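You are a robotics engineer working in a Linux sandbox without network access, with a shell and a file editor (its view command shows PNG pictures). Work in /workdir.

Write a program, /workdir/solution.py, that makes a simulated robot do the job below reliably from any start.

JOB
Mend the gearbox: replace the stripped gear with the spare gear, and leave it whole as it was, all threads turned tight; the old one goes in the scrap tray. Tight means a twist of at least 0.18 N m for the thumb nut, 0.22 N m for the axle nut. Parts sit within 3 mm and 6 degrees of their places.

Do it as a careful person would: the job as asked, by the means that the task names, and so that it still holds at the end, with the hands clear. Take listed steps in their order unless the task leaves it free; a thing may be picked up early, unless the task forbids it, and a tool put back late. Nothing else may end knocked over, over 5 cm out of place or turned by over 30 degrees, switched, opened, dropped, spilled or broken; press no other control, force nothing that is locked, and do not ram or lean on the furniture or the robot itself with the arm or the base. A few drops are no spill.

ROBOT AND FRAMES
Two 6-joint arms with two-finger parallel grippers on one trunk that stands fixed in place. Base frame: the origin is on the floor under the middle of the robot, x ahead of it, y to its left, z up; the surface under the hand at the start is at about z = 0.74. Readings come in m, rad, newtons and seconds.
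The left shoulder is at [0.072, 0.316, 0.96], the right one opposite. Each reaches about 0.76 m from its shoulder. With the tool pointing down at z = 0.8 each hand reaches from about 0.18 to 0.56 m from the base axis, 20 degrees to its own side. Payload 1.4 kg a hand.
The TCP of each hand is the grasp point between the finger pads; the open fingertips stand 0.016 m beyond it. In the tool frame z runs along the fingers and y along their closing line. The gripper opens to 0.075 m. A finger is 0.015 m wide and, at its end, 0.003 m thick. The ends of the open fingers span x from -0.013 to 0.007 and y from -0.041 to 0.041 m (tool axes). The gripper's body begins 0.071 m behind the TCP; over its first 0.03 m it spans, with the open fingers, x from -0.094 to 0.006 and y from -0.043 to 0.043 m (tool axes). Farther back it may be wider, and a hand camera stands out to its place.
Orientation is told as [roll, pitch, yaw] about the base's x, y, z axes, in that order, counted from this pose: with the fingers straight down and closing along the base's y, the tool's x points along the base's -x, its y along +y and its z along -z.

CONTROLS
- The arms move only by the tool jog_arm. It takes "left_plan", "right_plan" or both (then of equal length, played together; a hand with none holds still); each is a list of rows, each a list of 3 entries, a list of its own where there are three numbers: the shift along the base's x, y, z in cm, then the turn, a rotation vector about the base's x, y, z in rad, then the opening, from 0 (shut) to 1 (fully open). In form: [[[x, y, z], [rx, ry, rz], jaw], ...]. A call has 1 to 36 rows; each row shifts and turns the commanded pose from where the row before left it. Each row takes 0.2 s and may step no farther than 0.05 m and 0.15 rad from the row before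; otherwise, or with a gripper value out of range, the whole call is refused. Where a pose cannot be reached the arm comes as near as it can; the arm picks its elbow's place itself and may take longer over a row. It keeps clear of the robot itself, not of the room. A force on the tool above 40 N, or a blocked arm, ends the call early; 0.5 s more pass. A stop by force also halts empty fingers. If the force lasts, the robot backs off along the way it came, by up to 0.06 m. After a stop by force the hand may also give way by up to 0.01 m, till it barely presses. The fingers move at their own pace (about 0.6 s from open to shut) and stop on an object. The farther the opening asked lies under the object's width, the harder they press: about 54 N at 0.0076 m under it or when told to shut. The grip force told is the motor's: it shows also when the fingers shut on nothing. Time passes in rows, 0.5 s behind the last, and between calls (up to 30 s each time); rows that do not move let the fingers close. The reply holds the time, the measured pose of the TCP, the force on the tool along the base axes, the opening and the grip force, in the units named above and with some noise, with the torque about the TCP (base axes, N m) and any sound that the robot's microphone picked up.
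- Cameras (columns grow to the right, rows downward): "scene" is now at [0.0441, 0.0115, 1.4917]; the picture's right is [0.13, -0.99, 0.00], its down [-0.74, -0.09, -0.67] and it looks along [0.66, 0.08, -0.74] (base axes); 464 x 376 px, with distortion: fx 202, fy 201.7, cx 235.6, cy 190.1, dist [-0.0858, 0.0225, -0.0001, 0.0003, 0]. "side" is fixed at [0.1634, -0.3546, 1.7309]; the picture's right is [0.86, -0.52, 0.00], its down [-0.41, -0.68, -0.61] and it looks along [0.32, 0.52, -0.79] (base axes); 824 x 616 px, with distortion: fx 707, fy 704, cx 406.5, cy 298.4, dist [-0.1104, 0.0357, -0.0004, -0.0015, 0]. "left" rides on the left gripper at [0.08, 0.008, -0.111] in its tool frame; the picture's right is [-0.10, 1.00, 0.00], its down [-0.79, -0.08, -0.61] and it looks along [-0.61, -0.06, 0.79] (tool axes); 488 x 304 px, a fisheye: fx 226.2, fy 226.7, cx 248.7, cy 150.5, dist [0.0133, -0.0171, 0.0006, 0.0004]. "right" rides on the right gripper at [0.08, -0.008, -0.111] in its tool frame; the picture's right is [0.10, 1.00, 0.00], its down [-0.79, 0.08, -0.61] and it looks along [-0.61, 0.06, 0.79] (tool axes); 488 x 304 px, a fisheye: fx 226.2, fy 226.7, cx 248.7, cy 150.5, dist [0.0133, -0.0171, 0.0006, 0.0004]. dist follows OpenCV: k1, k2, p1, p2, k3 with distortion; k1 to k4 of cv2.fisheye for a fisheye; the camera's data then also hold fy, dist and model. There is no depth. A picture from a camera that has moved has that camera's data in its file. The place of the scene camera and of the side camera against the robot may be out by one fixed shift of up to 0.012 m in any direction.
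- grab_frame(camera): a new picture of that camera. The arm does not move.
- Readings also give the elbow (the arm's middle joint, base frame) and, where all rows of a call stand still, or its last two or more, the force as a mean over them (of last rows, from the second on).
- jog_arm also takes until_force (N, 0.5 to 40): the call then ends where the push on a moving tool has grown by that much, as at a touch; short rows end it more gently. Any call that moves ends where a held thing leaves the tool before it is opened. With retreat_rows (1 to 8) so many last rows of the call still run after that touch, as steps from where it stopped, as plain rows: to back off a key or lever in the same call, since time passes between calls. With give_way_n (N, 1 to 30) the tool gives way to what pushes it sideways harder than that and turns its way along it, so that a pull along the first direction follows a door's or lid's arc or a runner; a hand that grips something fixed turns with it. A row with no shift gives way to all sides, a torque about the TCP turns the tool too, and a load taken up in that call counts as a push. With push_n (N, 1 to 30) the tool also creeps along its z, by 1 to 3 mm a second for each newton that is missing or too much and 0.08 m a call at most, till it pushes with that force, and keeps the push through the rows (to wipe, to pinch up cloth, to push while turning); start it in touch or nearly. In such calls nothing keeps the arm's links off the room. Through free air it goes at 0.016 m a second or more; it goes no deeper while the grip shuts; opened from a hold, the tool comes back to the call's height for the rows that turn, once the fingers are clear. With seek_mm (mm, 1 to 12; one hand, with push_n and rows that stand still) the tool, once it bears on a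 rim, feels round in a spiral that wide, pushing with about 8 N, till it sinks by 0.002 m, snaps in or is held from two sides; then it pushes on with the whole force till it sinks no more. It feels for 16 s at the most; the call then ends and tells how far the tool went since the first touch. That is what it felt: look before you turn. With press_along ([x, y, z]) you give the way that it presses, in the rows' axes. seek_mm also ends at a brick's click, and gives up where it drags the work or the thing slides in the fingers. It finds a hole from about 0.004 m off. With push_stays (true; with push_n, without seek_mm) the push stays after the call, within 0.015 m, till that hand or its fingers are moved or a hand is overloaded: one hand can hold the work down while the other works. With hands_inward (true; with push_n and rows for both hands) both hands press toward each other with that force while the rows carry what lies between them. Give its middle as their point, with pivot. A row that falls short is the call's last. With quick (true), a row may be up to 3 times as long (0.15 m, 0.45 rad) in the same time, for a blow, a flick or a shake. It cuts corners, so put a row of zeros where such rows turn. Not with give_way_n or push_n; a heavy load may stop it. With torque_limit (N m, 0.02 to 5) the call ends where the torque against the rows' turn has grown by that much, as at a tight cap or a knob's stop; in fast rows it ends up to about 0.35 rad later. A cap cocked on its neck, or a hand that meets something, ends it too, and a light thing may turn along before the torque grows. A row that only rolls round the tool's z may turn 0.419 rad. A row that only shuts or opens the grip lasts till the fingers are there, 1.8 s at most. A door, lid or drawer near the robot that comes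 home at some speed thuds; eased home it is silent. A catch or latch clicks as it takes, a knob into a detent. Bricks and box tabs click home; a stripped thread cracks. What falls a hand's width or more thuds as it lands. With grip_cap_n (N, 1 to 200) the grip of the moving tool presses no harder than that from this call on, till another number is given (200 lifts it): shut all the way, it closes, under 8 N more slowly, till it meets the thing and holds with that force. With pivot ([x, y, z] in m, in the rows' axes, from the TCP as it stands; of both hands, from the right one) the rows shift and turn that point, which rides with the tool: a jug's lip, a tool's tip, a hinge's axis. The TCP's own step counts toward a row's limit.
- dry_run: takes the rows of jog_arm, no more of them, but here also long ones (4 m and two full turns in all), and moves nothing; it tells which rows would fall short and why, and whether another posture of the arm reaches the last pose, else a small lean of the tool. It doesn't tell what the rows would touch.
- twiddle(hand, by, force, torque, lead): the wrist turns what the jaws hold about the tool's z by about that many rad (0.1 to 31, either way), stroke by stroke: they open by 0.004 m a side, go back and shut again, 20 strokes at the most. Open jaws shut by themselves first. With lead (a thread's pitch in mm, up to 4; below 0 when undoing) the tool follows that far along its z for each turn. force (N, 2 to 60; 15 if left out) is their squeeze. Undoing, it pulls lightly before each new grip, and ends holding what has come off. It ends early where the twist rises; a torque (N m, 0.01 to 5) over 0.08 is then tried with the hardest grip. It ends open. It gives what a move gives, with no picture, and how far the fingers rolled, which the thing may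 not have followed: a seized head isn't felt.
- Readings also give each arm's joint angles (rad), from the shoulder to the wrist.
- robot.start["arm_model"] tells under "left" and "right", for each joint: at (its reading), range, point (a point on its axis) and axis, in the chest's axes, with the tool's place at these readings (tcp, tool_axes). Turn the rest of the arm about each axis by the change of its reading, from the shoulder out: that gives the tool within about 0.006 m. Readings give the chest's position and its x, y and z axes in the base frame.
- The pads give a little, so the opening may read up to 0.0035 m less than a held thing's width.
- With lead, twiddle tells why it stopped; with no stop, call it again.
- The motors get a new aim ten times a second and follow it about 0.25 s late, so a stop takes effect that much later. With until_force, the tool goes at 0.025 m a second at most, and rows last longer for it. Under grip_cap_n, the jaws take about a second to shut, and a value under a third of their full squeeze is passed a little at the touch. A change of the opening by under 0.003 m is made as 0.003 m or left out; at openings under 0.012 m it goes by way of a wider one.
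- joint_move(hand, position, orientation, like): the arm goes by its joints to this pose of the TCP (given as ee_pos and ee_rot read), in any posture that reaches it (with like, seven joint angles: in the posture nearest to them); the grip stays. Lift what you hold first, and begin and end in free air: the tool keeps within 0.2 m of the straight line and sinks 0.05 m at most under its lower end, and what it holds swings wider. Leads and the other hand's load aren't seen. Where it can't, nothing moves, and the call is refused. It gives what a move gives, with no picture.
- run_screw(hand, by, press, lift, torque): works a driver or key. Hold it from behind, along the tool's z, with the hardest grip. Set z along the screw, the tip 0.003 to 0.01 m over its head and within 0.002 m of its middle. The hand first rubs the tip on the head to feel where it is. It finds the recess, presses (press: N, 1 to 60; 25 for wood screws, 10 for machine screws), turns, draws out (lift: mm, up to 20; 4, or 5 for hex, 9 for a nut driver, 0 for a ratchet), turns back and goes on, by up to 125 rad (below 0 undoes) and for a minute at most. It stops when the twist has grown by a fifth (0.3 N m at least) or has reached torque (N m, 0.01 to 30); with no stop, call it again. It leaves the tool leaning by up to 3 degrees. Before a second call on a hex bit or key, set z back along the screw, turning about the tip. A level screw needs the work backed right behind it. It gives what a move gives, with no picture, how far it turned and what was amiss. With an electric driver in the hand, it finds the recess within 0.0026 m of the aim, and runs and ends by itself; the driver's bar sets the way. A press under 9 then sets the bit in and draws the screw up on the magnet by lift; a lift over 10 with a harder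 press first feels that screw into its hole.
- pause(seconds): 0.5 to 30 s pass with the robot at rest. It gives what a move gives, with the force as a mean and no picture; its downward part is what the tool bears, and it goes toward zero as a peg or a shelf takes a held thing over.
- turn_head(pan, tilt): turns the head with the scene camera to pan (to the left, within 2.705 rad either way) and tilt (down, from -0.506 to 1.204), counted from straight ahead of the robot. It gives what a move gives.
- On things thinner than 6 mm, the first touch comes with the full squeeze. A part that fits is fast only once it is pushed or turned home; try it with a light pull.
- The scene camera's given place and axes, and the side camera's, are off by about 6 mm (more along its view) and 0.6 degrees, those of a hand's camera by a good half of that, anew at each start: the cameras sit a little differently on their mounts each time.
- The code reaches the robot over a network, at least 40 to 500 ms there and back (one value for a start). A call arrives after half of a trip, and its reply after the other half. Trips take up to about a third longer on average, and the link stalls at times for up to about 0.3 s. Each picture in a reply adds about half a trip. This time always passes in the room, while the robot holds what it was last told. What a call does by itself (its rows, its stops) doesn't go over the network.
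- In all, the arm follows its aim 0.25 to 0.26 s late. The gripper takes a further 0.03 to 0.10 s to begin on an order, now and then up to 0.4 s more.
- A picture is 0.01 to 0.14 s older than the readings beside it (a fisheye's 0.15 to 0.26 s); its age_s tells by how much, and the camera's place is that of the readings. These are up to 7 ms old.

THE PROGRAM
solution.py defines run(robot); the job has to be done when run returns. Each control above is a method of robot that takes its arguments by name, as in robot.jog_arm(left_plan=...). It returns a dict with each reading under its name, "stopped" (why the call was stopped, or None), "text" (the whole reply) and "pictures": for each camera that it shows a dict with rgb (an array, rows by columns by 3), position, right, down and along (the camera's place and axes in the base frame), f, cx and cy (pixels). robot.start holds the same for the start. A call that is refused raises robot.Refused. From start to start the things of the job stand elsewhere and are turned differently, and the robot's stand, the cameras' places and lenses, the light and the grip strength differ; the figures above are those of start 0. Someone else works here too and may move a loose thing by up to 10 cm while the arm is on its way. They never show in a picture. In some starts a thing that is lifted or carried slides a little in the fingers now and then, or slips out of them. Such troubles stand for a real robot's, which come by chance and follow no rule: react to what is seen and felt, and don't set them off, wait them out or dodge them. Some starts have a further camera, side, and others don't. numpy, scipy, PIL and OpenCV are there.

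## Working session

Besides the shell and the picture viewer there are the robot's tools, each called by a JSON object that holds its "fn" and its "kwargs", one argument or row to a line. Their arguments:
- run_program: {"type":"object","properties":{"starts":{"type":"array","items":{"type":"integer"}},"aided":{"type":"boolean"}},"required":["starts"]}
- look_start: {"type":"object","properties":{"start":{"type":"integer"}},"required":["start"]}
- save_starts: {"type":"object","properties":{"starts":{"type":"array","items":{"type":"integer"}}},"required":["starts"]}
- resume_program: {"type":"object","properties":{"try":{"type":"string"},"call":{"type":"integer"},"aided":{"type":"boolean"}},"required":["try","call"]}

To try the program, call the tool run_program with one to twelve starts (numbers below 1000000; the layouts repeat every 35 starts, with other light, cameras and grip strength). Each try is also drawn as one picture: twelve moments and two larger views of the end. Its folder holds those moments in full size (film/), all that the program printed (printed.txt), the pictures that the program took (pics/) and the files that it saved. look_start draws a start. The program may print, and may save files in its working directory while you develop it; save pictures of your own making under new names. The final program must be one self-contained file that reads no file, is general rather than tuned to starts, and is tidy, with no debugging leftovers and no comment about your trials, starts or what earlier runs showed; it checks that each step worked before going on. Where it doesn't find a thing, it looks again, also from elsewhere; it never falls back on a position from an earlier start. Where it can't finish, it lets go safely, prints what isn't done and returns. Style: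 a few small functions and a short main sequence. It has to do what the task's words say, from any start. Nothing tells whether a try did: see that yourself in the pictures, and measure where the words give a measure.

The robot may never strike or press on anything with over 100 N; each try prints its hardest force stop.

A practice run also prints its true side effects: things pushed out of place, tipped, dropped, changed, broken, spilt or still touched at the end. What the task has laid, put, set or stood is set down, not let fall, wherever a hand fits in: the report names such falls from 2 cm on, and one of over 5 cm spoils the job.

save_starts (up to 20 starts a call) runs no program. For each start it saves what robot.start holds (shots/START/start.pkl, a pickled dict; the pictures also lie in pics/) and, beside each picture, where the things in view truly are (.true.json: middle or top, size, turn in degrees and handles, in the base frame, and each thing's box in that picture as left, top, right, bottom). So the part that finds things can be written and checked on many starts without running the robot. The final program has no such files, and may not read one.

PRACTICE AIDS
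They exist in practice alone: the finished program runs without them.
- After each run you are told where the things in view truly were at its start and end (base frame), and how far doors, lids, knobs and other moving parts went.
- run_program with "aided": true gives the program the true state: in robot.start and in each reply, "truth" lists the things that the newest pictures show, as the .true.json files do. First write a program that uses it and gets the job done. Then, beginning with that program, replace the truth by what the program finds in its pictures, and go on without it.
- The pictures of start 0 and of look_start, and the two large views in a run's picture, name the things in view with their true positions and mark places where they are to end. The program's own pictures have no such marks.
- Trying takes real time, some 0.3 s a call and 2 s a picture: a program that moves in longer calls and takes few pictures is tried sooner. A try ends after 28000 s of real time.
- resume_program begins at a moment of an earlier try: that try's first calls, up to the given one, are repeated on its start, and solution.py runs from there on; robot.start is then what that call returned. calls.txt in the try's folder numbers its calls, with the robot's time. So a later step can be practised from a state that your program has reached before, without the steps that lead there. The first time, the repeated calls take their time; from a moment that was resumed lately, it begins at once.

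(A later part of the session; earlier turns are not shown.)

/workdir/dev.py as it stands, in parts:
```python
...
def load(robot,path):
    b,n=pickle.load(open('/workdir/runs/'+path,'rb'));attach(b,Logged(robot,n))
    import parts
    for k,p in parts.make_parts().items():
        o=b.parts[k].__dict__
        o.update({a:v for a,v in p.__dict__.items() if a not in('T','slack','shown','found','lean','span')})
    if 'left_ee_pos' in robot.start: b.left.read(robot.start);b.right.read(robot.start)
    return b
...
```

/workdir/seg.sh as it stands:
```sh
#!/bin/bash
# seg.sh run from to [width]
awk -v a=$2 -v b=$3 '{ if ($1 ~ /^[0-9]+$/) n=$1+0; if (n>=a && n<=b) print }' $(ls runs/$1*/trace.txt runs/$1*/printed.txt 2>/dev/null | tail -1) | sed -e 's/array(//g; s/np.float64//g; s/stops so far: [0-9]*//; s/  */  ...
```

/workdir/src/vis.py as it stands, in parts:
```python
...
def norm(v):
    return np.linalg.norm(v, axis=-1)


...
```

```bash
cd /workdir
cat > tmp/events.py <<'E'
"""slips and displacements in the logs"""
import sys,pickle,glob,os
import numpy as np
np.set_printoptions(precision=3,suppress=True,linewidth=200)
for d in sorted(sum([glob.glob(f'/workdir/runs/{a}*') for a in sys.argv[1:]],[])):
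    if not os.path.exists(d+'/log.pkl'): continue
    try: log,views=pickle.load(open(d+'/log.pkl','rb'))
    except Exception as e: print(d,e);continue
    log=[pickle.loads(e) if isinstance(e,bytes) else e for e in log];last={};out=[]
    for k,(n,name,args,r) in enumerate(log):
        tx=[l for l in r['text'].split('\n') if not l.startswith(('left_','right_','chest','head','time_s'))]
        s=' '.join(tx)
        if r.get('stopped') and 'torque' not in r['stopped'] or 'thud' in s or 'sound' in s.lower():
            out.append(f"  {n} t{r.get('time_s')} {name} L{r.get('left_ee_pos')} w{r.get('left_width')} {s[:200]}")
        if r.get('truth'):
            cur={}
            for t in r['truth']: cur.setdefault(t['name'],[]).append(t)
            for nm,ts in cur.items():
                if nm=='thumb nut': continue
                t=ts[0];p=np.array(t.get('centre',t.get('top')))
                if nm in last and np.linalg.norm(p-last[nm][0])>.012 and p[2]<.785 and last[nm][0][2]<.785 and abs(p[2]-last[nm][0][2])<.002:
                    out.append(f"  {n} moved {nm} {last[nm][0]} (at {last[nm][1]}) -> {p} yaw {last[nm][2]}->{t.get('yaw')} tilt {t.get('tilt')}")
                if (t.get('tilt') or 0)>8 and (nm not in last or abs(last[nm][3]-t['tilt'])>5): out.append(f"  {n} tilted {nm} {p} {t['tilt']}")
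                last[nm]=p,n,t.get('yaw'),t.get('tilt') or 0
    print(os.path.basename(d));print('\n'.join(out[:14]))
E
python3 tmp/events.py 02
```

```text
020_start0
  886 tilted drive wheel [0.291 0.357 0.769] 10
  886 tilted axle nut [0.345 0.345 0.749] 180
021_start0
  972 tilted drive wheel [0.291 0.357 0.769] 10
  972 tilted axle nut [0.345 0.345 0.749] 180
022_start0
  986 tilted drive wheel [0.291 0.357 0.769] 10
  986 tilted axle nut [0.345 0.345 0.749] 180
  1022 t2492.4 jog_arm L[0.5059, 0.2201, 0.8284] w0.0 left joints allow a turn about the tool's z of: [0.698, -3.491] stopped in row 3 (left hand): the held thing left the tool; the commanded pose is now the measured one
023_start0
  1004 tilted drive wheel [0.291 0.357 0.769] 10
  1004 tilted axle nut [0.345 0.345 0.749] 180
024_start0
  1019 tilted drive wheel [0.291 0.357 0.769] 10
  1019 tilted axle nut [0.345 0.345 0.749] 180
  1052 t2529.5 jog_arm L[0.5146, 0.2212, 0.8304] w0.0 left joints allow a turn about the tool's z of: [1.047, -2.967] stopped in row 2 (left hand): the held thing left the tool; the commanded pose is now the measured one
025_start36

025_start39

025_start44
  216 tilted axle nut [0.51  0.146 0.901] 14
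026_start35

026_start36
  123 t327.6 jog_arm L[0.4551, 0.3496, 0.9226] w0.0 left joints allow a turn about the tool's z of: [3.491, -0.698] stopped in row 9 (left hand): the held thing left the tool; the commanded pose is now the measured one
  424 tilted output gear [0.3   0.533 0.786] 17
  482 t1216.8 jog_arm L[0.3716, 0.3329, 0.8097] w0.0629 left joints allow a turn about the tool's z of: [2.269, -1.92] stops so far: 1 stopped in row 24 (left hand): the arm was blocked (hand on something outside); the commanded pose is now the measured on
026_start39

026_start41

026_start44
  182 tilted axle nut [0.484 0.103 0.869] 180
  184 t469.1 jog_arm L[0.506, 0.1481, 0.9097] w0.0 left joints allow a turn about the tool's z of: [0.0, -1.047] stopped in row 2 (left hand): the held thing left the tool; the commanded pose is now the measured one
026_start60
  124 tilted drive wheel [0.455 0.509 0.777] 19
028_start103

028_start35
  478 moved stripped gear [0.438 0.082 0.754] (at 477) -> [0.368 0.064 0.754] yaw -66.0->-65.0 tilt 0
028_start39
  1130 t2697.9 jog_arm L[0.5043, 0.1387, 0.831] w0.0415 left joints allow a turn about the tool's z of: [0.349, -1.222] stops so far: 1, the hardest at 40 N stopped in row 5 (left hand): the force on the tool passed its limit at 40 N (the readings are from
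028_start44
  233 t582.7 jog_arm L[0.5102, 0.0354, 0.8335] w0.0412 left joints allow a turn about the tool's z of: [0.0, -0.524] stops so far: 1, the hardest at 40 N stopped in row 3 (left hand): the force on the tool passed its limit at 40 N (the readings are from a
  278 t674.4 jog_arm L[0.5107, 0.0349, 0.8337] w0.0413 left joints allow a turn about the tool's z of: [0.0, -0.524] stops so far: 2, the hardest at 40 N stopped in row 3 (left hand): the force on the tool passed its limit at 40 N (the readings are from a
  303 t725.2 jog_arm L[0.5086, 0.0331, 0.8366] w0.0283 left joints allow a turn about the tool's z of: [0.0, -0.524] stops so far: 3, the hardest at 50 N stopped in row 1 (left hand): the force on the tool passed its limit at 50 N (the readings are from a
  329 t778.2 jog_arm L[0.508, 0.0337, 0.8338] w0.0411 left joints allow a turn about the tool's z of: [0.0, -0.524] stops so far: 4, the hardest at 50 N stopped in row 4 (left hand): the force on the tool passed its limit at 40 N (the readings are from a
  414 t952.6 jog_arm L[0.509, 0.0345, 0.8337] w0.0413 left joints allow a turn about the tool's z of: [0.0, -0.524] stops so far: 5, the hardest at 50 N stopped in row 3 (left hand): the force on the tool passed its limit at 40 N (the readings are from a
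  434 t993.0 jog_arm L[0.5114, 0.0317, 0.8393] w0.0412 left joints allow a turn about the tool's z of: [0.0, -0.524] stops so far: 6, the hardest at 50 N stopped in row 5 (left hand): the force on the tool passed its limit at 40 N (the readings are from a
  455 t1035.6 jog_arm L[0.5115, 0.0326, 0.8406] w0.0287 left joints allow a turn about the tool's z of: [0.0, -0.524] stops so far: 7, the hardest at 50 N stopped in row 1 (left hand): the force on the tool passed its limit at 48 N (the readings are from a
  457 t1038.9 jog_arm L[0.5073, 0.0344, 0.8338] w0.0413 left joints allow a turn about the tool's z of: [0.0, -0.524] stops so far: 8, the hardest at 50 N stopped in row 5 (left hand): the force on the tool passed its limit at 40 N (the readings are from a
028_start60

028_start73
  328 tilted bearing bridge [0.457 0.367 0.81 ] 9
  386 moved stripped gear [0.46  0.082 0.754] (at 385) -> [0.503 0.012 0.754] yaw -35.0->-34.0 tilt 0
028_start84
  507 moved bearing bridge [0.318 0.12  0.745] (at 506) -> [0.328 0.039 0.745] yaw -63.0->-62.0 tilt 0
028_start96

029_start103
  411 moved stripped gear [0.296 0.083 0.754] (at 410) -> [0.222 0.085 0.754] yaw -61.0->-62.0 tilt 0
029_start105

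029_start44
  114 t357.0 jog_arm L[0.4257, 0.2353, 0.8842] w0.0 left joints allow a turn about the tool's z of: [3.142, -1.047] heard: thud stopped in row 9 (left hand): the held thing left the tool; the commanded pose is now the measured one
029_start73
  926 moved spacer [0.335 0.419 0.744] (at 925) -> [0.282 0.418 0.744] yaw -71.0->-72.0 tilt 0
029_start74
  369 t1008.4 jog_arm L[0.5056, 0.2485, 0.8976] w0.0072 left joints allow a turn about the tool's z of: [0.873, -0.349] stopped in row 15 (left hand): the held thing left the tool; the commanded pose is now the measured one
  412 moved stripped gear [0.437 0.058 0.754] (at 411) -> [0.487 0.052 0.754] yaw -42.0->-43.0 tilt 0
029_start96
  665 moved output gear [0.402 0.105 0.779] (at 664) -> [0.314 0.06  0.779] yaw 149.0->148.0 tilt 0
```

```bash
cd /workdir && ./seg.sh 029_start73 385 452 230
```

```text
386 t1001 fit l err [3.5 -12.2 1.6 62.9 -3.1 -66.7] box 0.76 output gear 117/0.69 hand [-1.1 -0.1 41.7] [7.7 0.6] at [406.5 120.5 766. ] [([406., 121., 803.]), 153.0, 0)]
 hold output gear 116/0.69 [-1.1 -0.1 41.7] [8.3 -7.3] at [406.5 120.5 765.9] -103 [([406., 121., 803.]), 153.0, 0)]
>> set_down
387 t1004 move l at [401.2 121.1 740.8] miss [1.3 1. 4.8] F [0.8 0.3 5.5] w 24.9 
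389 t1006 grip 45 w 44.8 at [401.6 122.1 741.5] 
390 t1009 move l tcp [-57.8 -275.2 69.4] yaw -57 miss [-1. 1.3 -1.8] F [0.5 0.7 -1.3] w 44.8 
checkpoint put_aside output gear 390
 real time 04:41:01 ('output gear', [401.2, 121.1, 740. ]), [([402., 122., 779.]), 123.0, 0)])
>> scrap stripped gear
391 t1011 move l tcp [-57.9 -275.4 113.2] yaw -57 miss [-0.1 -0.2 -0. ] F [0.6 -0.1 -2.2] w 47.9 
392 t1015 move l tcp [-0.8 -43.7 107.2] yaw -54 miss [-0.8 -0.8 0.1] F [-3.2 -1.1 0.2] w 47.9 
393 t1017 move l tcp [1.5 -43.4 90.5] yaw -54 miss [1.5 -0.5 1.5] F [0.3 -0.9 0.2] w 47.9 
395 t1018 fit l err [0.2 -17.7 1.3 70.6 -7.3 -64.4] box 0.69 
396 t1020 move l tcp [1.6 -44.3 63.7] yaw -54 miss [1.6 -1.4 -0.3] F [0.6 -0.4 2.3] w 47.9 
397 t1022 nudge [-1.6 1.4] tcp [-0.6 -43.2 64.5] yaw -54
398 t1024 grip 0 w 27.4 tcp [-0.5 -42.9 64.5] yaw -54 
>> lift_off
399 t1027 move l off [-0.7 -0.8 45.2 -2.2 4.8 -317.1] miss [-0.2 -0.4 0.2] F [0.2 -0.3 -1.4] w 27.4 
>> park
400 t1030 move l off [-0.7 -0.2 120.2 -0.8 10.3 -316.8] miss [0.2 0.4 -0.5] F [-0.6 -0.2 -2.7] w 27.4 
401 t1035 move l at [479.3 79.5 763.9] miss [-0.5 -0.3 1.9] F [-5.7 3. -0.8] w 27.4 
403 t1036 fit l err [2.5 -17. 1.1 73.1 -8.4 -68.5] box None stripped gear 93/0.40 hand [0.2 -0.2 33.3] [7.7 4.8] at [483.5 80.5 763.7] [([484., 83., 778.]), -121.0, 0)]
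 hold stripped gear 104/0.60 [0.3 -0.3 33.3] [2.8 9.5] at [483.5 80.6 763.7] -157 [([484., 83., 778.]), -121.0, 0)]
>> set_down
404 t1039 move l at [480.8 79.7 739.6] miss [0.7 -0.3 3.6] F [-4. 1.8 0.9] w 27.4 
406 t1041 grip 48 w 48.5 at [480.3 78.9 740.1] 
407 t1044 move l tcp [20.1 -319.4 58.6] yaw -67 miss [-1.8 1.4 -2.8] F [-0.9 0.4 -1.4] w 48.5 
>> fetch stripped gear
408 t1046 move l tcp [18.3 -319.6 99.1] yaw -67 miss [-1.8 -0.2 -5.9] F [-5. 3.1 -0.8] w 48.5 
409 t1051 move l tcp [-154.5 -98.9 212.8] yaw -0 miss [3.9 0.2 2.8] F [2.3 -0.3 0.4] w 48.5 
411 t1058 move r tcp [17.3 -323.6 105.7] yaw 41 miss [-1.1 -0.5 0.7] F [-2.3 -2.9 1.2] w 48.1 
412 t1061 move r tcp [18. -323.8 67. ] yaw 41 miss [-0.4 -0.7 2.1] F [0.4 -0.3 1. ] w 48.1 
>> sight stripped gear
414 t1062 fit r err [-3.8 -1.5 -2.9 9.4 -11.3 -1.5] box None 
414 t1062 fit r err [-4. -1.5 -2.9 9.5 -11.6 -1.9] box None 
414 t1062 fit r err [-4. -1.5 -2.9 9.5 -11.5 -1.9] box None 
414 t1062 fit r err [-4.3 -1.3 -2.7 7.9 -12.6 -1.9] box None stripped gear 98/0.49 ([478.3, 79.7]), -139) [([479., 80., 754.]), -103.0, 0)]
414 t1062 fit r err [-4.2 -0.9 -2.6 7.2 -13. -1.7] box None stripped gear 99/0.50 ([478.4, 80.1]), -139) [([479., 80., 754.]), -103.0, 0)]
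<< sight True 
415 t1067 move r tcp [15.2 -321.9 32.8] yaw 41 miss [-0.7 0.8 2.9] F [-1.9 -2.6 1.6] w 48.1 
416 t1068 move r tcp [16.1 -322.8 32.8] yaw 41 miss [0.2 -0.1 2.9] F [-2.3 -0.8 0.7] w 48.1 
417 t1070 move r tcp [16.1 -322.7 32.8] yaw 41 miss [0.2 0. 2.9] F [-1.7 -1.6 1.1] w 48.1 
418 t1071 grip 0 w 27.4 tcp [16. -322.5 32.8] yaw 41 
419 t1073 move r at [477.1 79.5 760. ] miss [-0.9 -0.5 -4.9] F [-0.5 -0.3 -1.2] w 27.4 
420 t1077 move r at [606.7 -108. 793.3] miss [1.4 -1. 4.2] F [-4.6 -1.7 0.7] w 27.4 
422 t1078 fit r err [-4.2 -0.9 -2.6 7.2 -13. -1.7] box None stripped gear 86/0.24 hand [18.4 0.5 28.9] [-679.9 -5.8] at [607.3 -107. 792.9] [([607., -107., 810.]), -124.0, 1)]
 hold stripped gear 89/0.20 [17.9 0.9 29.7] [-684.5 -2.5] at [608. -106.2 792.8] -162 [([607., -107., 810.]), -124.0, 1)]
>> sight tray
423 t1078 fit r err [-4.2 -0.9 -2.6 7.2 -13. -1.7] box None stripped gear 84/0.23 hand [17.5 0.9 30.2] [-686.7 -2.2] at [608.6 -106. 792.6] [([607., -107., 810.]), -124.0, 1)]
423 t1078 fit r err [-6.3 3.9 -0.1 -17.3 -36. -17.5] box None tray 133/0.28 stripped gear 84/0.22 hand [17.3 0.9 30.5] [-687.2 -2. ] at [611.8 -106.6 797.5] ([604.5, -107. ]), 59) [([589., -101., 744.]), -124.0, None), ([589., -10
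423 t1078 fit r err [-7.7 6.2 -0.5 -26.1 -39.7 -11.8] box None tray 137/0.26 stripped gear 84/0.23 hand [17.1 0.9 30.8] [-685.5 -1. ] at [611.1 -105.7 797.4] ([604.4, -107.2]), 60) [([589., -101., 744.]), -124.0, None), ([589., -1
423 t1078 fit r err [-15.8 -5.2 -3.5 19.7 -68.2 -16.1] box None tray 143/0.10 stripped gear 84/0.23 hand [16.9 0.9 31.2] [-683.7 -0.6] at [610.1 -109. 797.4] ([602.3, -93.9]), 126) [([589., -101., 744.]), -124.0, None), ([589., -1
423 t1078 fit r err [-2.3 -28.2 6.1 110.3 17.1 -30.5] box None tray 135/0.16 stripped gear 83/0.22 hand [16.7 0.9 31.5] [-682.8 -0.3] at [609.4 -115.5 799. ] ([602.1, -90.8]), 130) [([589., -101., 744.]), -124.0, None), ([589., -1
<< sight False 
425 t1082 move r at [600.2 -107. 790.2] miss [-1.5 0.1 -2. ] F [4.4 1.7 -1.3] w 27.4 
427 t1083 fit r err [-4.2 -0.9 -2.6 7.2 -13. -1.7] box None stripped gear 83/0.25 hand [16.7 1. 31.5] [-679.6 1.2] at [600.3 -107.7 789. ] [([598., -110., 806.]), -124.0, 0)]
 hold stripped gear 82/0.23 [15.1 1.1 33.9] [-669.3 1. ] at [602.8 -106.7 788.4] -163 [([598., -110., 806.]), -124.0, 0)]
>> sight tray
428 t1083 fit r err [-4.2 -0.9 -2.6 7.2 -13. -1.7] box None stripped gear 82/0.22 hand [15.2 1. 33.7] [-671.8 -0.5] at [602.7 -106.9 788.5] [([598., -110., 806.]), -124.0, 0)]
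428 t1083 fit r err [-9.6 0.9 -2.5 -13.7 -48.6 -13.9] box None tray 142/0.36 stripped gear 82/0.24 hand [15.3 0.9 33.5] [-673.4 2.9] at [605.3 -109.9 792.5] ([601.6, -106.4]), 58) [([589., -101., 744.]), -124.0, None), ([589., -10
428 t1083 fit r err [-7.4 -2.6 -1.9 -3.4 -40.9 -2.3] box None tray 142/0.35 stripped gear 82/0.23 hand [15.4 0.9 33.4] [-673.8 1.4] at [605.9 -109.9 792.2] ([601. , -105.7]), 58) [([589., -101., 744.]), -124.0, None), ([589., -101
428 t1083 fit r err [-6.5 -0.3 -2.2 0. -44.8 -9.8] box None tray 144/0.10 stripped gear 82/0.24 hand [15.5 0.9 33.3] [-674.1 1.3] at [606.6 -107.4 792.4] ([601.2, -94.9]), 125) [([589., -101., 744.]), -124.0, None), ([589., -101.,
428 t1083 fit r err [-9.8 4.3 -4.1 -15.4 -58.9 -10.5] box None tray 145/0.10 stripped gear 82/0.24 hand [15.6 0.9 33.1] [-674.6 2. ] at [605.4 -106.2 792.1] ([600.8, -95.3]), 126) [([589., -101., 744.]), -124.0, None), ([589., -10
<< sight False 
431 t1088 move r at [602.5 -106.8 788.8] miss [0.4 0.3 -0.2] F [-2.6 -0.7 -1.2] w 27.4 
433 t1089 fit r err [-4.2 -0.9 -2.6 7.2 -13. -1.7] box None stripped gear 83/0.26 hand [15.7 0.8 33. ] [-672. -0.4] at [602.4 -107.5 788.8] [([598., -110., 807.]), -124.0, 0)]
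 hold stripped gear 81/0.23 [15.9 0.9 32.7] [-674.1 -12.2] at [602.1 -107.4 788.9] -161 [([598., -110., 807.]), -124.0, 0)]
>> sight tray
434 t1089 fit r err [-4.2 -0.9 -2.6 7.2 -13. -1.7] box None stripped gear 83/0.26 hand [15.9 0.8 32.6] [-671.6 -9.3] at [602.1 -107.6 789. ] [([598., -110., 807.]), -124.0, 0)]
434 t1089 fit r err [-9.7 3.4 -0.2 -18.8 -39.7 -13.5] box None tray 141/0.31 stripped gear 82/0.26 hand [15.9 1. 32.6] [-673. -4.7] at [602.5 -109.5 794.2] ([602.2, -106.6]), 58) [([589., -101., 744.]), -124.0, None), ([589., -101
434 t1089 fit r err [-7.3 -1.6 -1.4 -6.3 -40.3 -4. ] box None tray 140/0.34 stripped gear 81/0.24 hand [16. 1.1 32.5] [-673.1 0.9] at [605.3 -110. 793.1] ([601.6, -106. ]), 58) [([589., -101., 744.]), -124.0, None), ([589., -101.,
434 t1089 fit r err [-9.3 -1.2 -9.3 1.1 -77. -9. ] box None tray 146/0.10 stripped gear 81/0.24 hand [16. 1.1 32.5] [-673.2 2.9] at [609.7 -107. 789.3] ([600.6, -95. ]), 124) [([589., -101., 744.]), -124.0, None), ([589., -101., 7
434 t1089 fit r err [-10.2 -1.2 -9.4 1.4 -77.4 -5.5] box None tray 146/0.10 stripped gear 81/0.24 hand [16. 1. 32.5] [-673.3 5.2] at [608.8 -106.9 789.3] ([599.4, -95. ]), 124) [([589., -101., 744.]), -124.0, None), ([589., -101.,
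<< sight False 
437 t1095 move r at [605.1 -117.3 789.8] miss [2.8 -1.1 0.8] F [3.7 2.5 -0.4] w 27.4 
439 t1096 fit r err [-4.2 -0.9 -2.6 7.2 -13. -1.7] box None stripped gear 81/0.18 hand [16. 1.7 32.6] [-674.4 6.3] at [604.4 -116.3 789. ] [([601., -119., 807.]), -124.0, 0)]
 hold stripped gear 83/0.20 [12.7 -0.2 40.5] [-682.6 3.8] at [612.3 -115.4 785.4] 178 [([601., -119., 807.]), -124.0, 0)]
>> sight tray
440 t1096 fit r err [-4.2 -0.9 -2.6 7.2 -13. -1.7] box None stripped gear 81/0.23 hand [12.5 -0.6 40.1] [-672.1 12.7] at [612.3 -115.9 785.9] [([601., -119., 807.]), -124.0, 0)]
440 t1096 fit r err [-11.3 -1.8 -4.5 2.5 -42.7 -10.2] box None tray 147/0.19 stripped gear 80/0.23 hand [12.7 -0.8 39.7] [-663.7 13.6] at [611.9 -119.1 787.5] ([602.3, -115.2]), 58) [([589., -101., 744.]), -124.0, None), ([589., -
440 t1096 fit r err [-13.2 -1.9 -0.9 -6.1 -36.5 -6.2] box None tray 148/0.23 stripped gear 80/0.23 hand [12.8 -0.8 39.3] [-660.3 14.2] at [609. -121.6 790.6] ([603.3, -114. ]), 58) [([589., -101., 744.]), -124.0, None), ([589., -1
440 t1096 fit r err [-1.8 -21.5 3. 89.7 7.9 -45.8] box None tray 147/0.13 stripped gear 80/0.24 hand [12.9 -0.8 39. ] [-659.4 14.5] at [612.6 -124.8 790.4] ([601.4, -89.4]), 130) [([589., -101., 744.]), -124.0, None), ([589., -101
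440 t1096 fit r err [3.5 -22.8 9.5 88.2 38.7 -23.1] box None tray 150/0.23 stripped gear 81/0.23 hand [13.1 -0.9 38.8] [-659.2 15.3] at [610.9 -124.3 793.9] ([601. , -87.1]), 132) [([589., -101., 744.]), -124.0, None), ([589., -10
<< sight False 
443 t1102 move r at [608.6 -109.8 790.1] miss [3.1 0.6 1. ] F [-2.3 -2.5 -0.9] w 27.4 
445 t1102 fit r err [-4.2 -0.9 -2.6 7.2 -13. -1.7] box None stripped gear 80/0.25 hand [13.1 -1. 38.9] [-658.2 13.4] at [609. -110.2 790.4] [([600., -114., 811.]), -123.0, 0)]
 hold stripped gear 77/0.25 [11.3 -0.6 42.3] [-651.9 12. ] at [612.2 -108.6 789.1] 180 [([600., -114., 811.]), -123.0, 0)]
>> sight tray
446 t1102 fit r err [-4.2 -0.9 -2.6 7.2 -13. -1.7] box None stripped gear 80/0.24 hand [11.4 -0.6 42. ] [-649.1 11.9] at [612. -108.7 789.2] [([600., -114., 811.]), -123.0, 0)]
446 t1102 fit r err [-10. 10.4 7. -45.3 -14.1 -16.6] box None tray 136/0.26 stripped gear 80/0.24 hand [11.5 -0.6 41.7] [-648.8 12. ] at [606.8 -111.8 799.3] ([606.4, -109.8]), 59) [([589., -101., 744.]), -124.0, None), ([589., -1
446 t1102 fit r err [-9.3 9.1 6.8 -46. -15.9 -5.4] box None tray 135/0.26 stripped gear 80/0.24 hand [11.6 -0.6 41.6] [-649.1 10.7] at [607.8 -111.6 799.3] ([607.6, -109.6]), 59) [([589., -101., 744.]), -124.0, None), ([589., -101
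446 t1102 fit r err [-9.2 8.7 -9. -24.3 -77.6 -24.7] box None tray 148/0.17 stripped gear 80/0.24 hand [11.7 -0.6 41.4] [-649.7 9.7] at [618.8 -105.8 790.6] ([597.9, -96. ]), 127) [([589., -101., 744.]), -124.0, None), ([589., -10
446 t1102 fit r err [-9.9 8.9 -5.2 -26.7 -61.5 -8.8] box None tray 145/0.18 stripped gear 80/0.24 hand [11.8 -0.6 41.3] [-650.2 10.7] at [614.6 -105.7 792.5] ([597.6, -97. ]), 128) [([589., -101., 744.]), -124.0, None), ([589., -1
<< sight False 
Trouble: the scrap tray was not found.
>> free_hands
>> park
449 t1110 move r at [481. 41.6 765.5] miss [1. 1.7 3.5] F [-2. -4.4 -0.8] w 27.4 
451 t1111 fit r err [-4.7 -3.4 -3.5 12.1 -18.5 -2.1] box None stripped gear 80/0.29 hand [11.4 -1.2 40.8] [-646.7 9.9] at [482.8 40.3 765.3] [([471., 45., 786.]), -163.0, 2)]
 hold stripped gear 76/0.28 [9.4 -1.7 42.4] [-628.4 -26.8] at [485.1 39. 765.4] 138 [([471., 45., 786.]), -163.0, 2)]
>> set_down
452 t1114 move r at [480.8 41.1 740.6] miss [0.4 1. 4.5] F [-2.1 -3. 0.5] w 27.4 
```

```bash
cd /workdir && ./seg.sh 029_start74 828 950 200 | cut -c1-190 | head -130
```

```text
828 t2064 move l off [1. 0.9 54.9 -3.2 -24.7 247. ] miss [0. 0.9 -1.2] F [-3.9 0.7 -2.8] w 37.4 
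829 t2064 fit l err [-7.9 1. 2.1 -10.6 -41.5 47.2] box 0.63 wheel 470/0.84 hand [-1.2 -0. 39.6] [2.8 -1.2] off [-0.1 1.3 54.8 -0.9 -21.6 246.2] [([506., 252., 908.]), -76.0, 1)]
830 t2066 nudge [0.1 -1.3] off [-0.6 -0.2 54.6 -2.6 -21.2 243.1]
831 t2068 nudge [0.6 0.2] off [-0.6 0.4 54.8 -0.9 -20.9 242.6]
832 t2070 move l off [2.3 0.7 45.1 -0.1 -14.5 251.5] miss [1.7 0.6 4.3] F [-3.6 0.2 -2.5] w 37.4 
833 t2072 move l off [-3.6 0.6 49.3 2.1 -1.3 240.8] miss [-3.7 0.5 -3.8] F [4.6 -1.3 -1.4] w 37.4 
834 t2074 move l off [0.4 0.2 48.4 -0.4 -14. 262.3] miss [-0.1 0.2 -0.7] F [-4.4 1. -2.8] w 37.4 
835 t2074 fit l err [-7.7 1. 2.2 -7.3 -40.7 48.2] box 0.61 wheel 469/0.84 hand [-1.2 -0. 39.6] [2.6 -1.1] off [0.5 0.9 48.7 3.2 -14. 263.2] [([507., 252., 902.]), -75.0, 1)]
836 t2076 nudge [-0.5 -0.9] off [-1. 1. 48. 4.5 -10.8 261. ]
837 t2077 nudge [1. -1.] off [0.2 0. 47.9 3. -14.9 259.1]
838 t2080 move l off [0.8 1.3 35. 5.1 -4.9 262.9] miss [0.6 1.1 1. ] F [0. -0.3 -0.8] w 37.4 
839 t2082 move l off [0.1 -0.6 28.4 -2.9 -7.2 262.2] miss [-0.2 -0.6 7.4] F [4.8 -1. 1.5] w 37.4 
840 t2084 move l off [-0. -0. 37.7 -0.6 -2.7 262.7] miss [-0.2 0. 1.3] F [-6.3 1.1 -4. ] w 37.4 
841 t2086 move l off [0.6 0.3 33.3 -0.9 -4.3 231. ] miss [0.4 0.3 0.9] F [4.7 -1.7 -0.9] w 37.4 
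842 t2086 fit l err [-7.4 1.7 2. -9. -40.2 50.5] box 0.6 wheel 470/0.84 hand [-1.2 -0. 39.6] [3.1 -1.7] off [0.8 0.5 33.1 -2.8 -4. 233.6] [([507., 251., 886.]), -77.0, 1)]
843 t2088 nudge [-0.8 -0.5] off [-1. 0.7 32.8 -2. 4. 233.9]
844 t2090 nudge [1. -0.7] off [0.7 -0.3 32.6 -2.7 -0.5 234. ]
845 t2092 move l off [0.1 0.4 28.3 -2.1 -10.1 234.4] miss [-0.3 0.4 9.7] F [4.5 -1.5 3. ] w 37.4 
846 t2094 move l off [-0.7 -0. 37.7 -1.6 1.4 233.3] miss [-0.6 0. 1.4] F [-5.3 1.1 -2.8] w 37.4 
847 t2096 move l off [-0.7 -0. 32.1 -0.7 7.5 242.8] miss [-1.3 -0.2 -0.2] F [-1.5 0. -0.6] w 37.4 
848 t2096 fit l err [-7.5 2.2 2.4 -10.3 -41.1 48.3] box 0.57 wheel 470/0.84 hand [-1.2 -0. 39.6] [4.5 -1.3] off [-0.4 0.3 32.4 -3.7 7.2 240.5] [([506., 251., 886.]), -76.0, 1)]
849 t2098 nudge [1.3 -0. ] off [0.5 -0.1 32.3 -3.7 3.9 238.4]
850 t2100 move l off [0.5 0.7 28.7 -2.4 -5. 245.5] miss [-0.5 0.5 10.3] F [3.9 -1.6 2.6] w 37.4 
851 t2102 move l off [-0.4 -0.6 37.9 -2.1 2.2 246.9] miss [-1.2 -0.8 1.2] F [-5.7 1.3 -3.1] w 37.4 
852 t2104 move l off [-1. 0.5 34.5 -0.5 1.4 247.7] miss [-0.1 0.8 1.8] F [5. -0.8 -0.3] w 37.4 
853 t2104 fit l err [-7.1 2. 1.9 -10.8 -38.7 50.7] box 0.6 wheel 469/0.84 hand [-1.3 -0. 39.6] [4.8 -1.5] off [-1.3 0.2 34. -0.5 3.6 249.9] [([505., 251., 887.]), -76.0, 0)]
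854 t2106 nudge [0.5 -0.4] off [-1.7 -0.2 33.5 -1.8 7.5 250. ]
855 t2108 nudge [0.8 -0. ] off [-1.8 -0.1 33.4 -1.5 7.2 250.1]
856 t2110 move l off [0.2 0.3 28.1 -3.6 -7.7 250.1] miss [0.8 0.6 8.7] F [5.2 -1.3 1.3] w 37.4 
857 t2112 move l off [-0.7 -0.5 38.2 -1.5 4.5 248.5] miss [0.4 -0.2 2.1] F [-5.7 2.2 -3.1] w 37.4 
858 t2114 move l off [1.3 0.4 38.6 -2.4 -5.8 244.3] miss [1.3 -0.4 6.5] F [3. -1.1 -2.2] w 37.4 
859 t2114 fit l err [-6.9 1.4 1.9 -10.3 -38.5 50.8] box 0.6 wheel 470/0.83 hand [-1.3 -0. 39.6] [6.3 -2.4] off [1.4 -0.2 38.7 -3.4 -6.8 244.6] [([508., 250., 892.]), -76.0, 1)]
860 t2116 nudge [-1.6 1.1] off [-1.6 0.1 38.5 2.4 5.1 245.2]
861 t2117 nudge [1.3 0.8] off [-0. 0.4 38.5 1.1 -0.3 245.6]
862 t2120 move l off [-0. 0.2 29.9 -1. -1.5 246.8] miss [0.1 -0.7 5.3] F [4.6 -0.2 -0.6] w 37.4 
863 t2122 move l off [-0.3 0.1 39. -1.5 3.4 247. ] miss [0. -0.7 1.2] F [-6.3 1.6 -2.7] w 37.4 
864 t2123 move l off [0.6 -1.4 40. -0.9 -5.4 246.4] miss [0.2 -0.5 6.1] F [3.3 -1.2 -1.6] w 37.4 
865 t2123 fit l err [-7. 2.5 1.7 -8.7 -38.8 51.1] box 0.61 wheel 469/0.84 hand [-1.3 -0. 39.6] [6.3 -1.7] off [0.8 0.1 39.8 0.5 -5.5 246.8] [([507., 251., 893.]), -76.0, 1)]
866 t2125 nudge [-0.6 -1. ] off [0.5 -0.1 39.3 -1.9 -2.5 246.2]
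867 t2127 nudge [-0.3 -0.8] off [0.4 -0.1 39.1 -1.8 -1.9 246.2]
868 t2129 move l off [0.8 -1. 30.5 -2.3 -5.2 247.8] miss [0.4 -0.1 5.4] F [4.1 -0.2 -1. ] w 37.4 
869 t2131 move l off [0.5 0.1 39.3 -0.7 -0.7 248.8] miss [0.3 1. 0.8] F [-5.3 1.3 -2.9] w 37.4 
870 t2133 move l off [1.1 3. 36.2 -0.9 -2.6 277. ] miss [0.4 1.9 1.6] F [0.4 -0.6 -0.3] w 37.4 
871 t2133 fit l err [-7.3 0.9 2.2 -8.6 -41.5 47.4] box 0.6 wheel 468/0.83 hand [-1.3 -0. 39.6] [6.4 -1.7] off [1.3 1.4 36.6 -1.8 -5.2 273.8] [([508., 252., 891.]), -74.0, 1)]
872 t2135 nudge [-0.7 -0.3] off [-0.2 0.9 36.9 -0.6 -0.3 271.6]
873 t2137 nudge [0.9 0.2] off [1.5 0.7 36.7 -1.8 -5.3 270.4]
874 t2139 move l off [0.2 1. 30.4 -1.4 -2.3 275.3] miss [-0.6 -0.1 7.7] F [3.2 -0.5 4.2] w 37.4 
875 t2141 move l off [0.9 1.2 41. -1.3 -0.8 274.7] miss [0.2 0.1 2.6] F [-5.9 0.7 -2.8] w 37.4 
876 t2143 move l off [-0.9 -1.9 33.2 1.1 5.8 217. ] miss [0. -0.8 -1.2] F [5.7 -1.3 -0.3] w 37.4 
877 t2143 fit l err [-7.8 3.7 1.9 -9.1 -40.4 53.7] box 0.57 wheel 469/0.84 hand [-1.3 -0. 39.6] [7.9 -1.3] off [-1.3 0.8 32.9 -0.7 7.2 222.6] [([506., 251., 886.]), -77.0, 1)]
878 t2145 nudge [0.7 -1.9] off [-1.2 0.4 32.4 -4.2 9.8 224.6]
879 t2147 nudge [0.5 -1.5] off [-1.2 0.3 32.4 -4.3 9.8 224.5]
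880 t2149 move l off [-0.2 0.8 27.9 8.4 -5.1 218. ] miss [0.3 1.6 9.5] F [5.3 -0.7 2.5] w 37.4 
881 t2151 move l off [-0.1 0.4 37.3 5.8 -0.6 219.5] miss [0.5 1.3 1.4] F [-5.5 0.9 -2.4] w 37.4 
882 t2153 move l off [3.9 0.1 33.9 -1.7 -7.3 266.7] miss [2.5 0.8 2. ] F [-5. 0.5 -3.3] w 37.4 
883 t2153 fit l err [-7.8 1.5 2.2 -8.5 -41.8 47.2] box 0.57 wheel 469/0.82 hand [-1.4 -0. 39.5] [9.9 -1.8] off [4.2 -2. 34.3 -3.3 -9.6 260.1] [([510., 248., 888.]), -75.0, 1)]
884 t2155 nudge [-3.1 1.3] off [-2.2 -0. 35.1 7.8 12.2 259.1]
885 t2156 nudge [3.3 -0.6] off [1. -1.6 36.2 2.4 1.6 258.9]
886 t2159 move l off [2.1 -0.3 30.5 -2.1 -4.2 262.6] miss [0.9 0.4 8.3] F [4.5 -1.8 1. ] w 37.4 
887 t2161 move l off [0.8 -0.5 38.4 1.7 2.3 260.7] miss [-0.2 0.1 -0.1] F [-5. 1.4 -3.4] w 37.4 
888 t2163 move l off [-0.9 0.1 32.1 3.9 9.4 228. ] miss [0.6 -0.6 -2.4] F [4.7 -0.9 -1.6] w 37.4 
889 t2163 fit l err [-6.9 2.7 1.8 -11. -38.6 51.2] box 0.57 wheel 469/0.83 hand [-1.4 -0. 39.6] [10. -1.4] off [-0.8 0.6 31.7 2.2 13.6 232.2] [([506., 251., 885.]), -77.0, 1)]
890 t2166 move l off [0.4 0.1 27.6 -4.8 -6.8 232.7] miss [1.2 -0.4 10. ] F [6.2 -0.5 2. ] w 37.4 
891 t2168 move l off [-1.4 1.2 38.2 0.9 0.3 233.1] miss [-0.2 0.6 2.5] F [-5.6 2.2 -3.1] w 37.4 
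892 t2170 move l off [4. -0.1 33.3 -2.8 -4.2 247.5] miss [2.1 -0.4 1.7] F [-2.8 1.6 -2.7] w 37.4 
893 t2170 fit l err [-7.8 1.7 2.1 -10.5 -40.3 48.1] box 0.58 wheel 469/0.82 hand [-1.4 -0. 39.5] [10.3 -1.8] off [3.4 -0.7 33.6 -3. -6.4 244.8] [([510., 250., 887.]), -76.0, 1)]
894 t2172 nudge [-1.7 1.2] off [-1.6 0.5 34.3 3.9 10.7 243.4]
895 t2173 nudge [3.3 -0.1] off [0.3 0.5 33.9 2.6 5. 243.5]
896 t2176 move l off [-0.3 -0.1 28.5 -1.4 -0.2 248.3] miss [-2. -0.5 8.5] F [5.3 -1.2 1.7] w 37.4 
897 t2177 move l off [1.4 -0.2 38.1 -0.3 2.4 241.4] miss [-0.2 -0.6 1.6] F [-6.7 1.6 -2.6] w 37.4 
898 t2179 move l off [-1.4 -1.9 31.8 -0.2 6.4 246.4] miss [0.6 -1.4 -0.7] F [4.8 -1.7 -0.1] w 37.4 
899 t2179 fit l err [-7. 3.7 1.9 -9.2 -39.3 51.9] box 0.56 wheel 469/0.83 hand [-1.4 -0. 39.5] [10. -1.3] off [-0.6 0.1 31.6 1.5 7.6 250.2] [([506., 250., 885.]), -76.0, 0)]
900 t2181 nudge [-1.2 -0.6] off [-3.4 1.2 31.6 3.6 21.6 250.4]
901 t2183 nudge [1.6 -1.7] off [-0.7 0.4 32.1 -1.5 12.8 251.6]
902 t2185 move l off [0.3 0.5 28.3 1.1 -6.8 248.4] miss [1.8 0.9 10.2] F [5.2 -1.3 1.5] w 37.4 
903 t2187 move l off [-1. 0.3 36.3 0.9 1.9 248.5] miss [0.9 0.7 -0.1] F [-4.6 1.1 -3.6] w 37.4 
904 t2189 move l off [0.9 2.9 36.8 -0.3 -6.4 248.8] miss [1.1 1.1 4.4] F [4.4 -1.3 -1.1] w 37.4 
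905 t2189 fit l err [-7. 0.6 2. -9.1 -39. 47.8] box 0.6 wheel 469/0.83 hand [-1.4 -0. 39.5] [10.5 -1.9] off [0.4 -0.1 36.9 -0.5 -6.9 244.2] [([507., 251., 891.]), -76.0, 1)]
906 t2191 nudge [-0.9 1.8] off [-2. 1.1 37.1 8.4 2.8 242.7]
907 t2192 nudge [1.6 0.7] off [-0.3 0.9 37.6 8.1 -3.6 242.7]
908 t2195 move l off [-0.6 2.3 30.6 3.3 -3.4 247.5] miss [-0.3 0.5 7. ] F [4.1 -1.4 0.2] w 37.4 
909 t2197 move l off [-0.5 1.9 39.6 3.2 -0.5 247.4] miss [-0. 0. 1.] F [-4.9 0.7 -3.9] w 37.4 
910 t2199 move l off [-1. -0.9 35. 4.2 4.1 248.9] miss [-1.3 0.7 0.4] F [-1.3 1.1 -1.4] w 37.4 
911 t2199 fit l err [-7.5 3.5 2.4 -5.8 -42.2 53.3] box 0.63 wheel 469/0.83 hand [-1.5 -0. 39.5] [12. -1.] off [-0.3 2.4 35.5 4.7 0.8 254.5] [([506., 253., 889.]), -75.0, 0)]
912 t2201 move l off [1.7 -0.5 38.4 3.1 -1.9 248.4] miss [1.2 1.1 2.9] F [-4.5 1.5 -3.2] w 37.4 
913 t2202 move l off [2.6 0.2 38.7 2.3 -7.4 250.2] miss [1.9 1.8 3.3] F [0.3 0.6 -2.8] w 37.4 
914 t2205 move l off [2.2 -1.7 31.3 0.9 -9. 246.1] miss [1.4 0. 6.5] F [5.2 -0.7 2. ] w 37.4 
915 t2207 move l off [0.5 -0.7 41.4 3.3 1.3 248.2] miss [0.1 0.9 2.1] F [-5.3 0.9 -3.3] w 37.4 
Trouble: the wheel does not go on.
>> free_hands
>> lift_off
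917 t2210 move l off [-0.9 1. 59.6 0. -28.4 244.4] miss [-3.1 1.3 -2.8] F [3.5 -1.2 -2.1] w 37.4 
>> park
918 t2212 move l off [-1. 2.9 75.6 -13.1 -60.9 240. ] miss [-1.4 2.2 -0.9] F [4.7 -0.9 -0.3] w 37.4 
919 t2218 move l at [319.1 380.4 763.9] miss [-0.9 0.2 0.8] F [2.7 1. -2.9] w 37.4 
921 t2219 fit l err [-10.1 5.8 4.3 -13.3 -51.3 51.8] box 0.62 wheel 469/0.82 hand [-1.4 -0. 39.5] [11.8 -2. ] at [317.7 380.9 765.3] [([320., 381., 782.]), 16.0, 1)]
 hold wheel 469/0.82 [-1.4 -0. 39.5] [11.8 -2.1] at [317.7 380.9 765.3] 107 [([320., 381., 782.]), 16.0, 1)]
>> set_down
922 t2223 move l at [315.9 377.9 740.6] miss [-3.6 -2. 4.6] F [-0.9 0.7 4.1] w 37.4 
924 t2225 grip 56 w 56.2 at [315.3 378.4 740.9] 
925 t2227 move l tcp [-189.4 127.5 69.6] yaw 17 miss [2.2 1.2 1.1] F [0.4 0.7 -1.1] w 56.2 
>> put_on wheel
927 t2230 move l tcp [-187.7 127.8 106.1] yaw 17 miss [1.7 0.3 1.1] F [1. -0.6 -2.1] w 74.9 
928 t2235 move l tcp [-39.8 -40.6 198.9] yaw -0 miss [0.2 -0.6 -1.1] F [-4.2 1.3 -1.8] w 74.9 
930 t2236 fit l err [-6.9 4.4 2.5 -16.5 -41.7 47.7] box 0.71 
>> fetch wheel
931 t2241 move l tcp [-192.8 126.5 106.4] yaw 17 miss [-2. 0.6 1.4] F [2.4 0.7 -0.3] w 56.2 
932 t2243 move l tcp [-192.2 126.2 74.6] yaw 17 miss [-1.5 0.3 -1.4] F [-0.3 -0.1 1.8] w 56.2 
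>> sight wheel
934 t2244 fit l err [-9.5 5.2 4.1 -12.4 -51.9 49. ] box 0.64 
934 t2244 fit l err [-9.3 5.5 3.1 -15.2 -53.1 48.3] box 0.63 wheel 507/0.79 ([317.4, 379.2]), 107) [([318., 380., 758.]), 16.0, 0)]
934 t2244 fit l err [-8.9 5.5 3.1 -15.1 -53.1 47.1] box 0.64 wheel 507/0.79 ([317.8, 379.4]), 107) [([318., 380., 758.]), 16.0, 0)]
<< sight True 
935 t2249 move l tcp [-190.8 127.1 39.1] yaw 17 miss [-2.1 -0.3 -1.9] F [-0.4 1. 1.1] w 56.2 
936 t2250 nudge [2.1 0.3] tcp [-189.3 128.2 38.8] yaw 17
937 t2252 move l tcp [-188.7 128.6 41.2] yaw 17 miss [0.1 1.2 0.2] F [2.9 -0.5 -2.4] w 56.2 
938 t2254 grip 0 w 37.1 tcp [-188.7 128.4 41.3] yaw 17 
939 t2256 move l at [318. 380. 766.4] miss [0.6 -0.3 1.4] F [-0.3 -0.6 -3.8] w 37.1 
>> lower_onto
940 t2262 move l off [-1. 0.2 77.8 -11. -56.2 109.9] miss [-3.4 0.6 1.3] F [-3. 1.6 -3.3] w 37.1 
941 t2263 move l off [0.1 0.7 73.3 -8. -51.4 116.4] miss [-2. 0.9 0.8] F [-6.4 2.1 -3.3] w 37.1 
943 t2264 fit l err [-8.5 1.4 2.2 -10.5 -44.3 51.4] box 0.59 wheel 482/0.84 hand [1.1 -0. 41.3] [-5.3 -0.5] off [-3.1 -1.2 72.6 -1.6 -42.9 119.6] [([503., 249., 926.]), -83.0, 2)]
 hold wheel 482/0.84 [1.1 -0. 41.3] [-5.3 -0.6] at [503.5 250.7 908.6] 7 [([503., 249., 926.]), -83.0, 2)]
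944 t2267 move l off [3.7 2. 64.1 -3. -35.5 43.4] miss [2.2 2.1 3.7] F [-2.5 0.3 -2. ] w 37.1 
945 t2267 fit l err [-8.1 0.9 2.4 -10.3 -42.6 50.2] box 0.62 wheel 483/0.84 hand [1.2 -0. 41.3] [-5.9 -0.4] off [3.7 1.6 64.4 -1.9 -33.6 42.5] [([509., 252., 918.]), -88.0, 2)]
946 t2270 nudge [-3.7 -1.6] off [-1. 0.7 63.9 -3.4 -18.1 42.1]
947 t2271 nudge [1. -0.7] off [0. -0. 63.6 -2.2 -21.1 40.6]
948 t2274 move l off [-1.4 0.7 50.5 1.3 0.5 41.2] miss [-1.4 0.6 0.9] F [-0.4 0.4 -0.6] w 37.1 
949 t2276 move l off [0.4 0.2 39.8 2.2 -6. 46.2] miss [0.1 0.1 3.3] F [1.3 0.4 0. ] w 37.1 
950 t2278 move l off [-0.2 -1.2 25.5 -4.3 -1. 41. ] miss [-0.2 -1. -0.3] F [-2.1 -0.2 -1.6] w 37.1 
```

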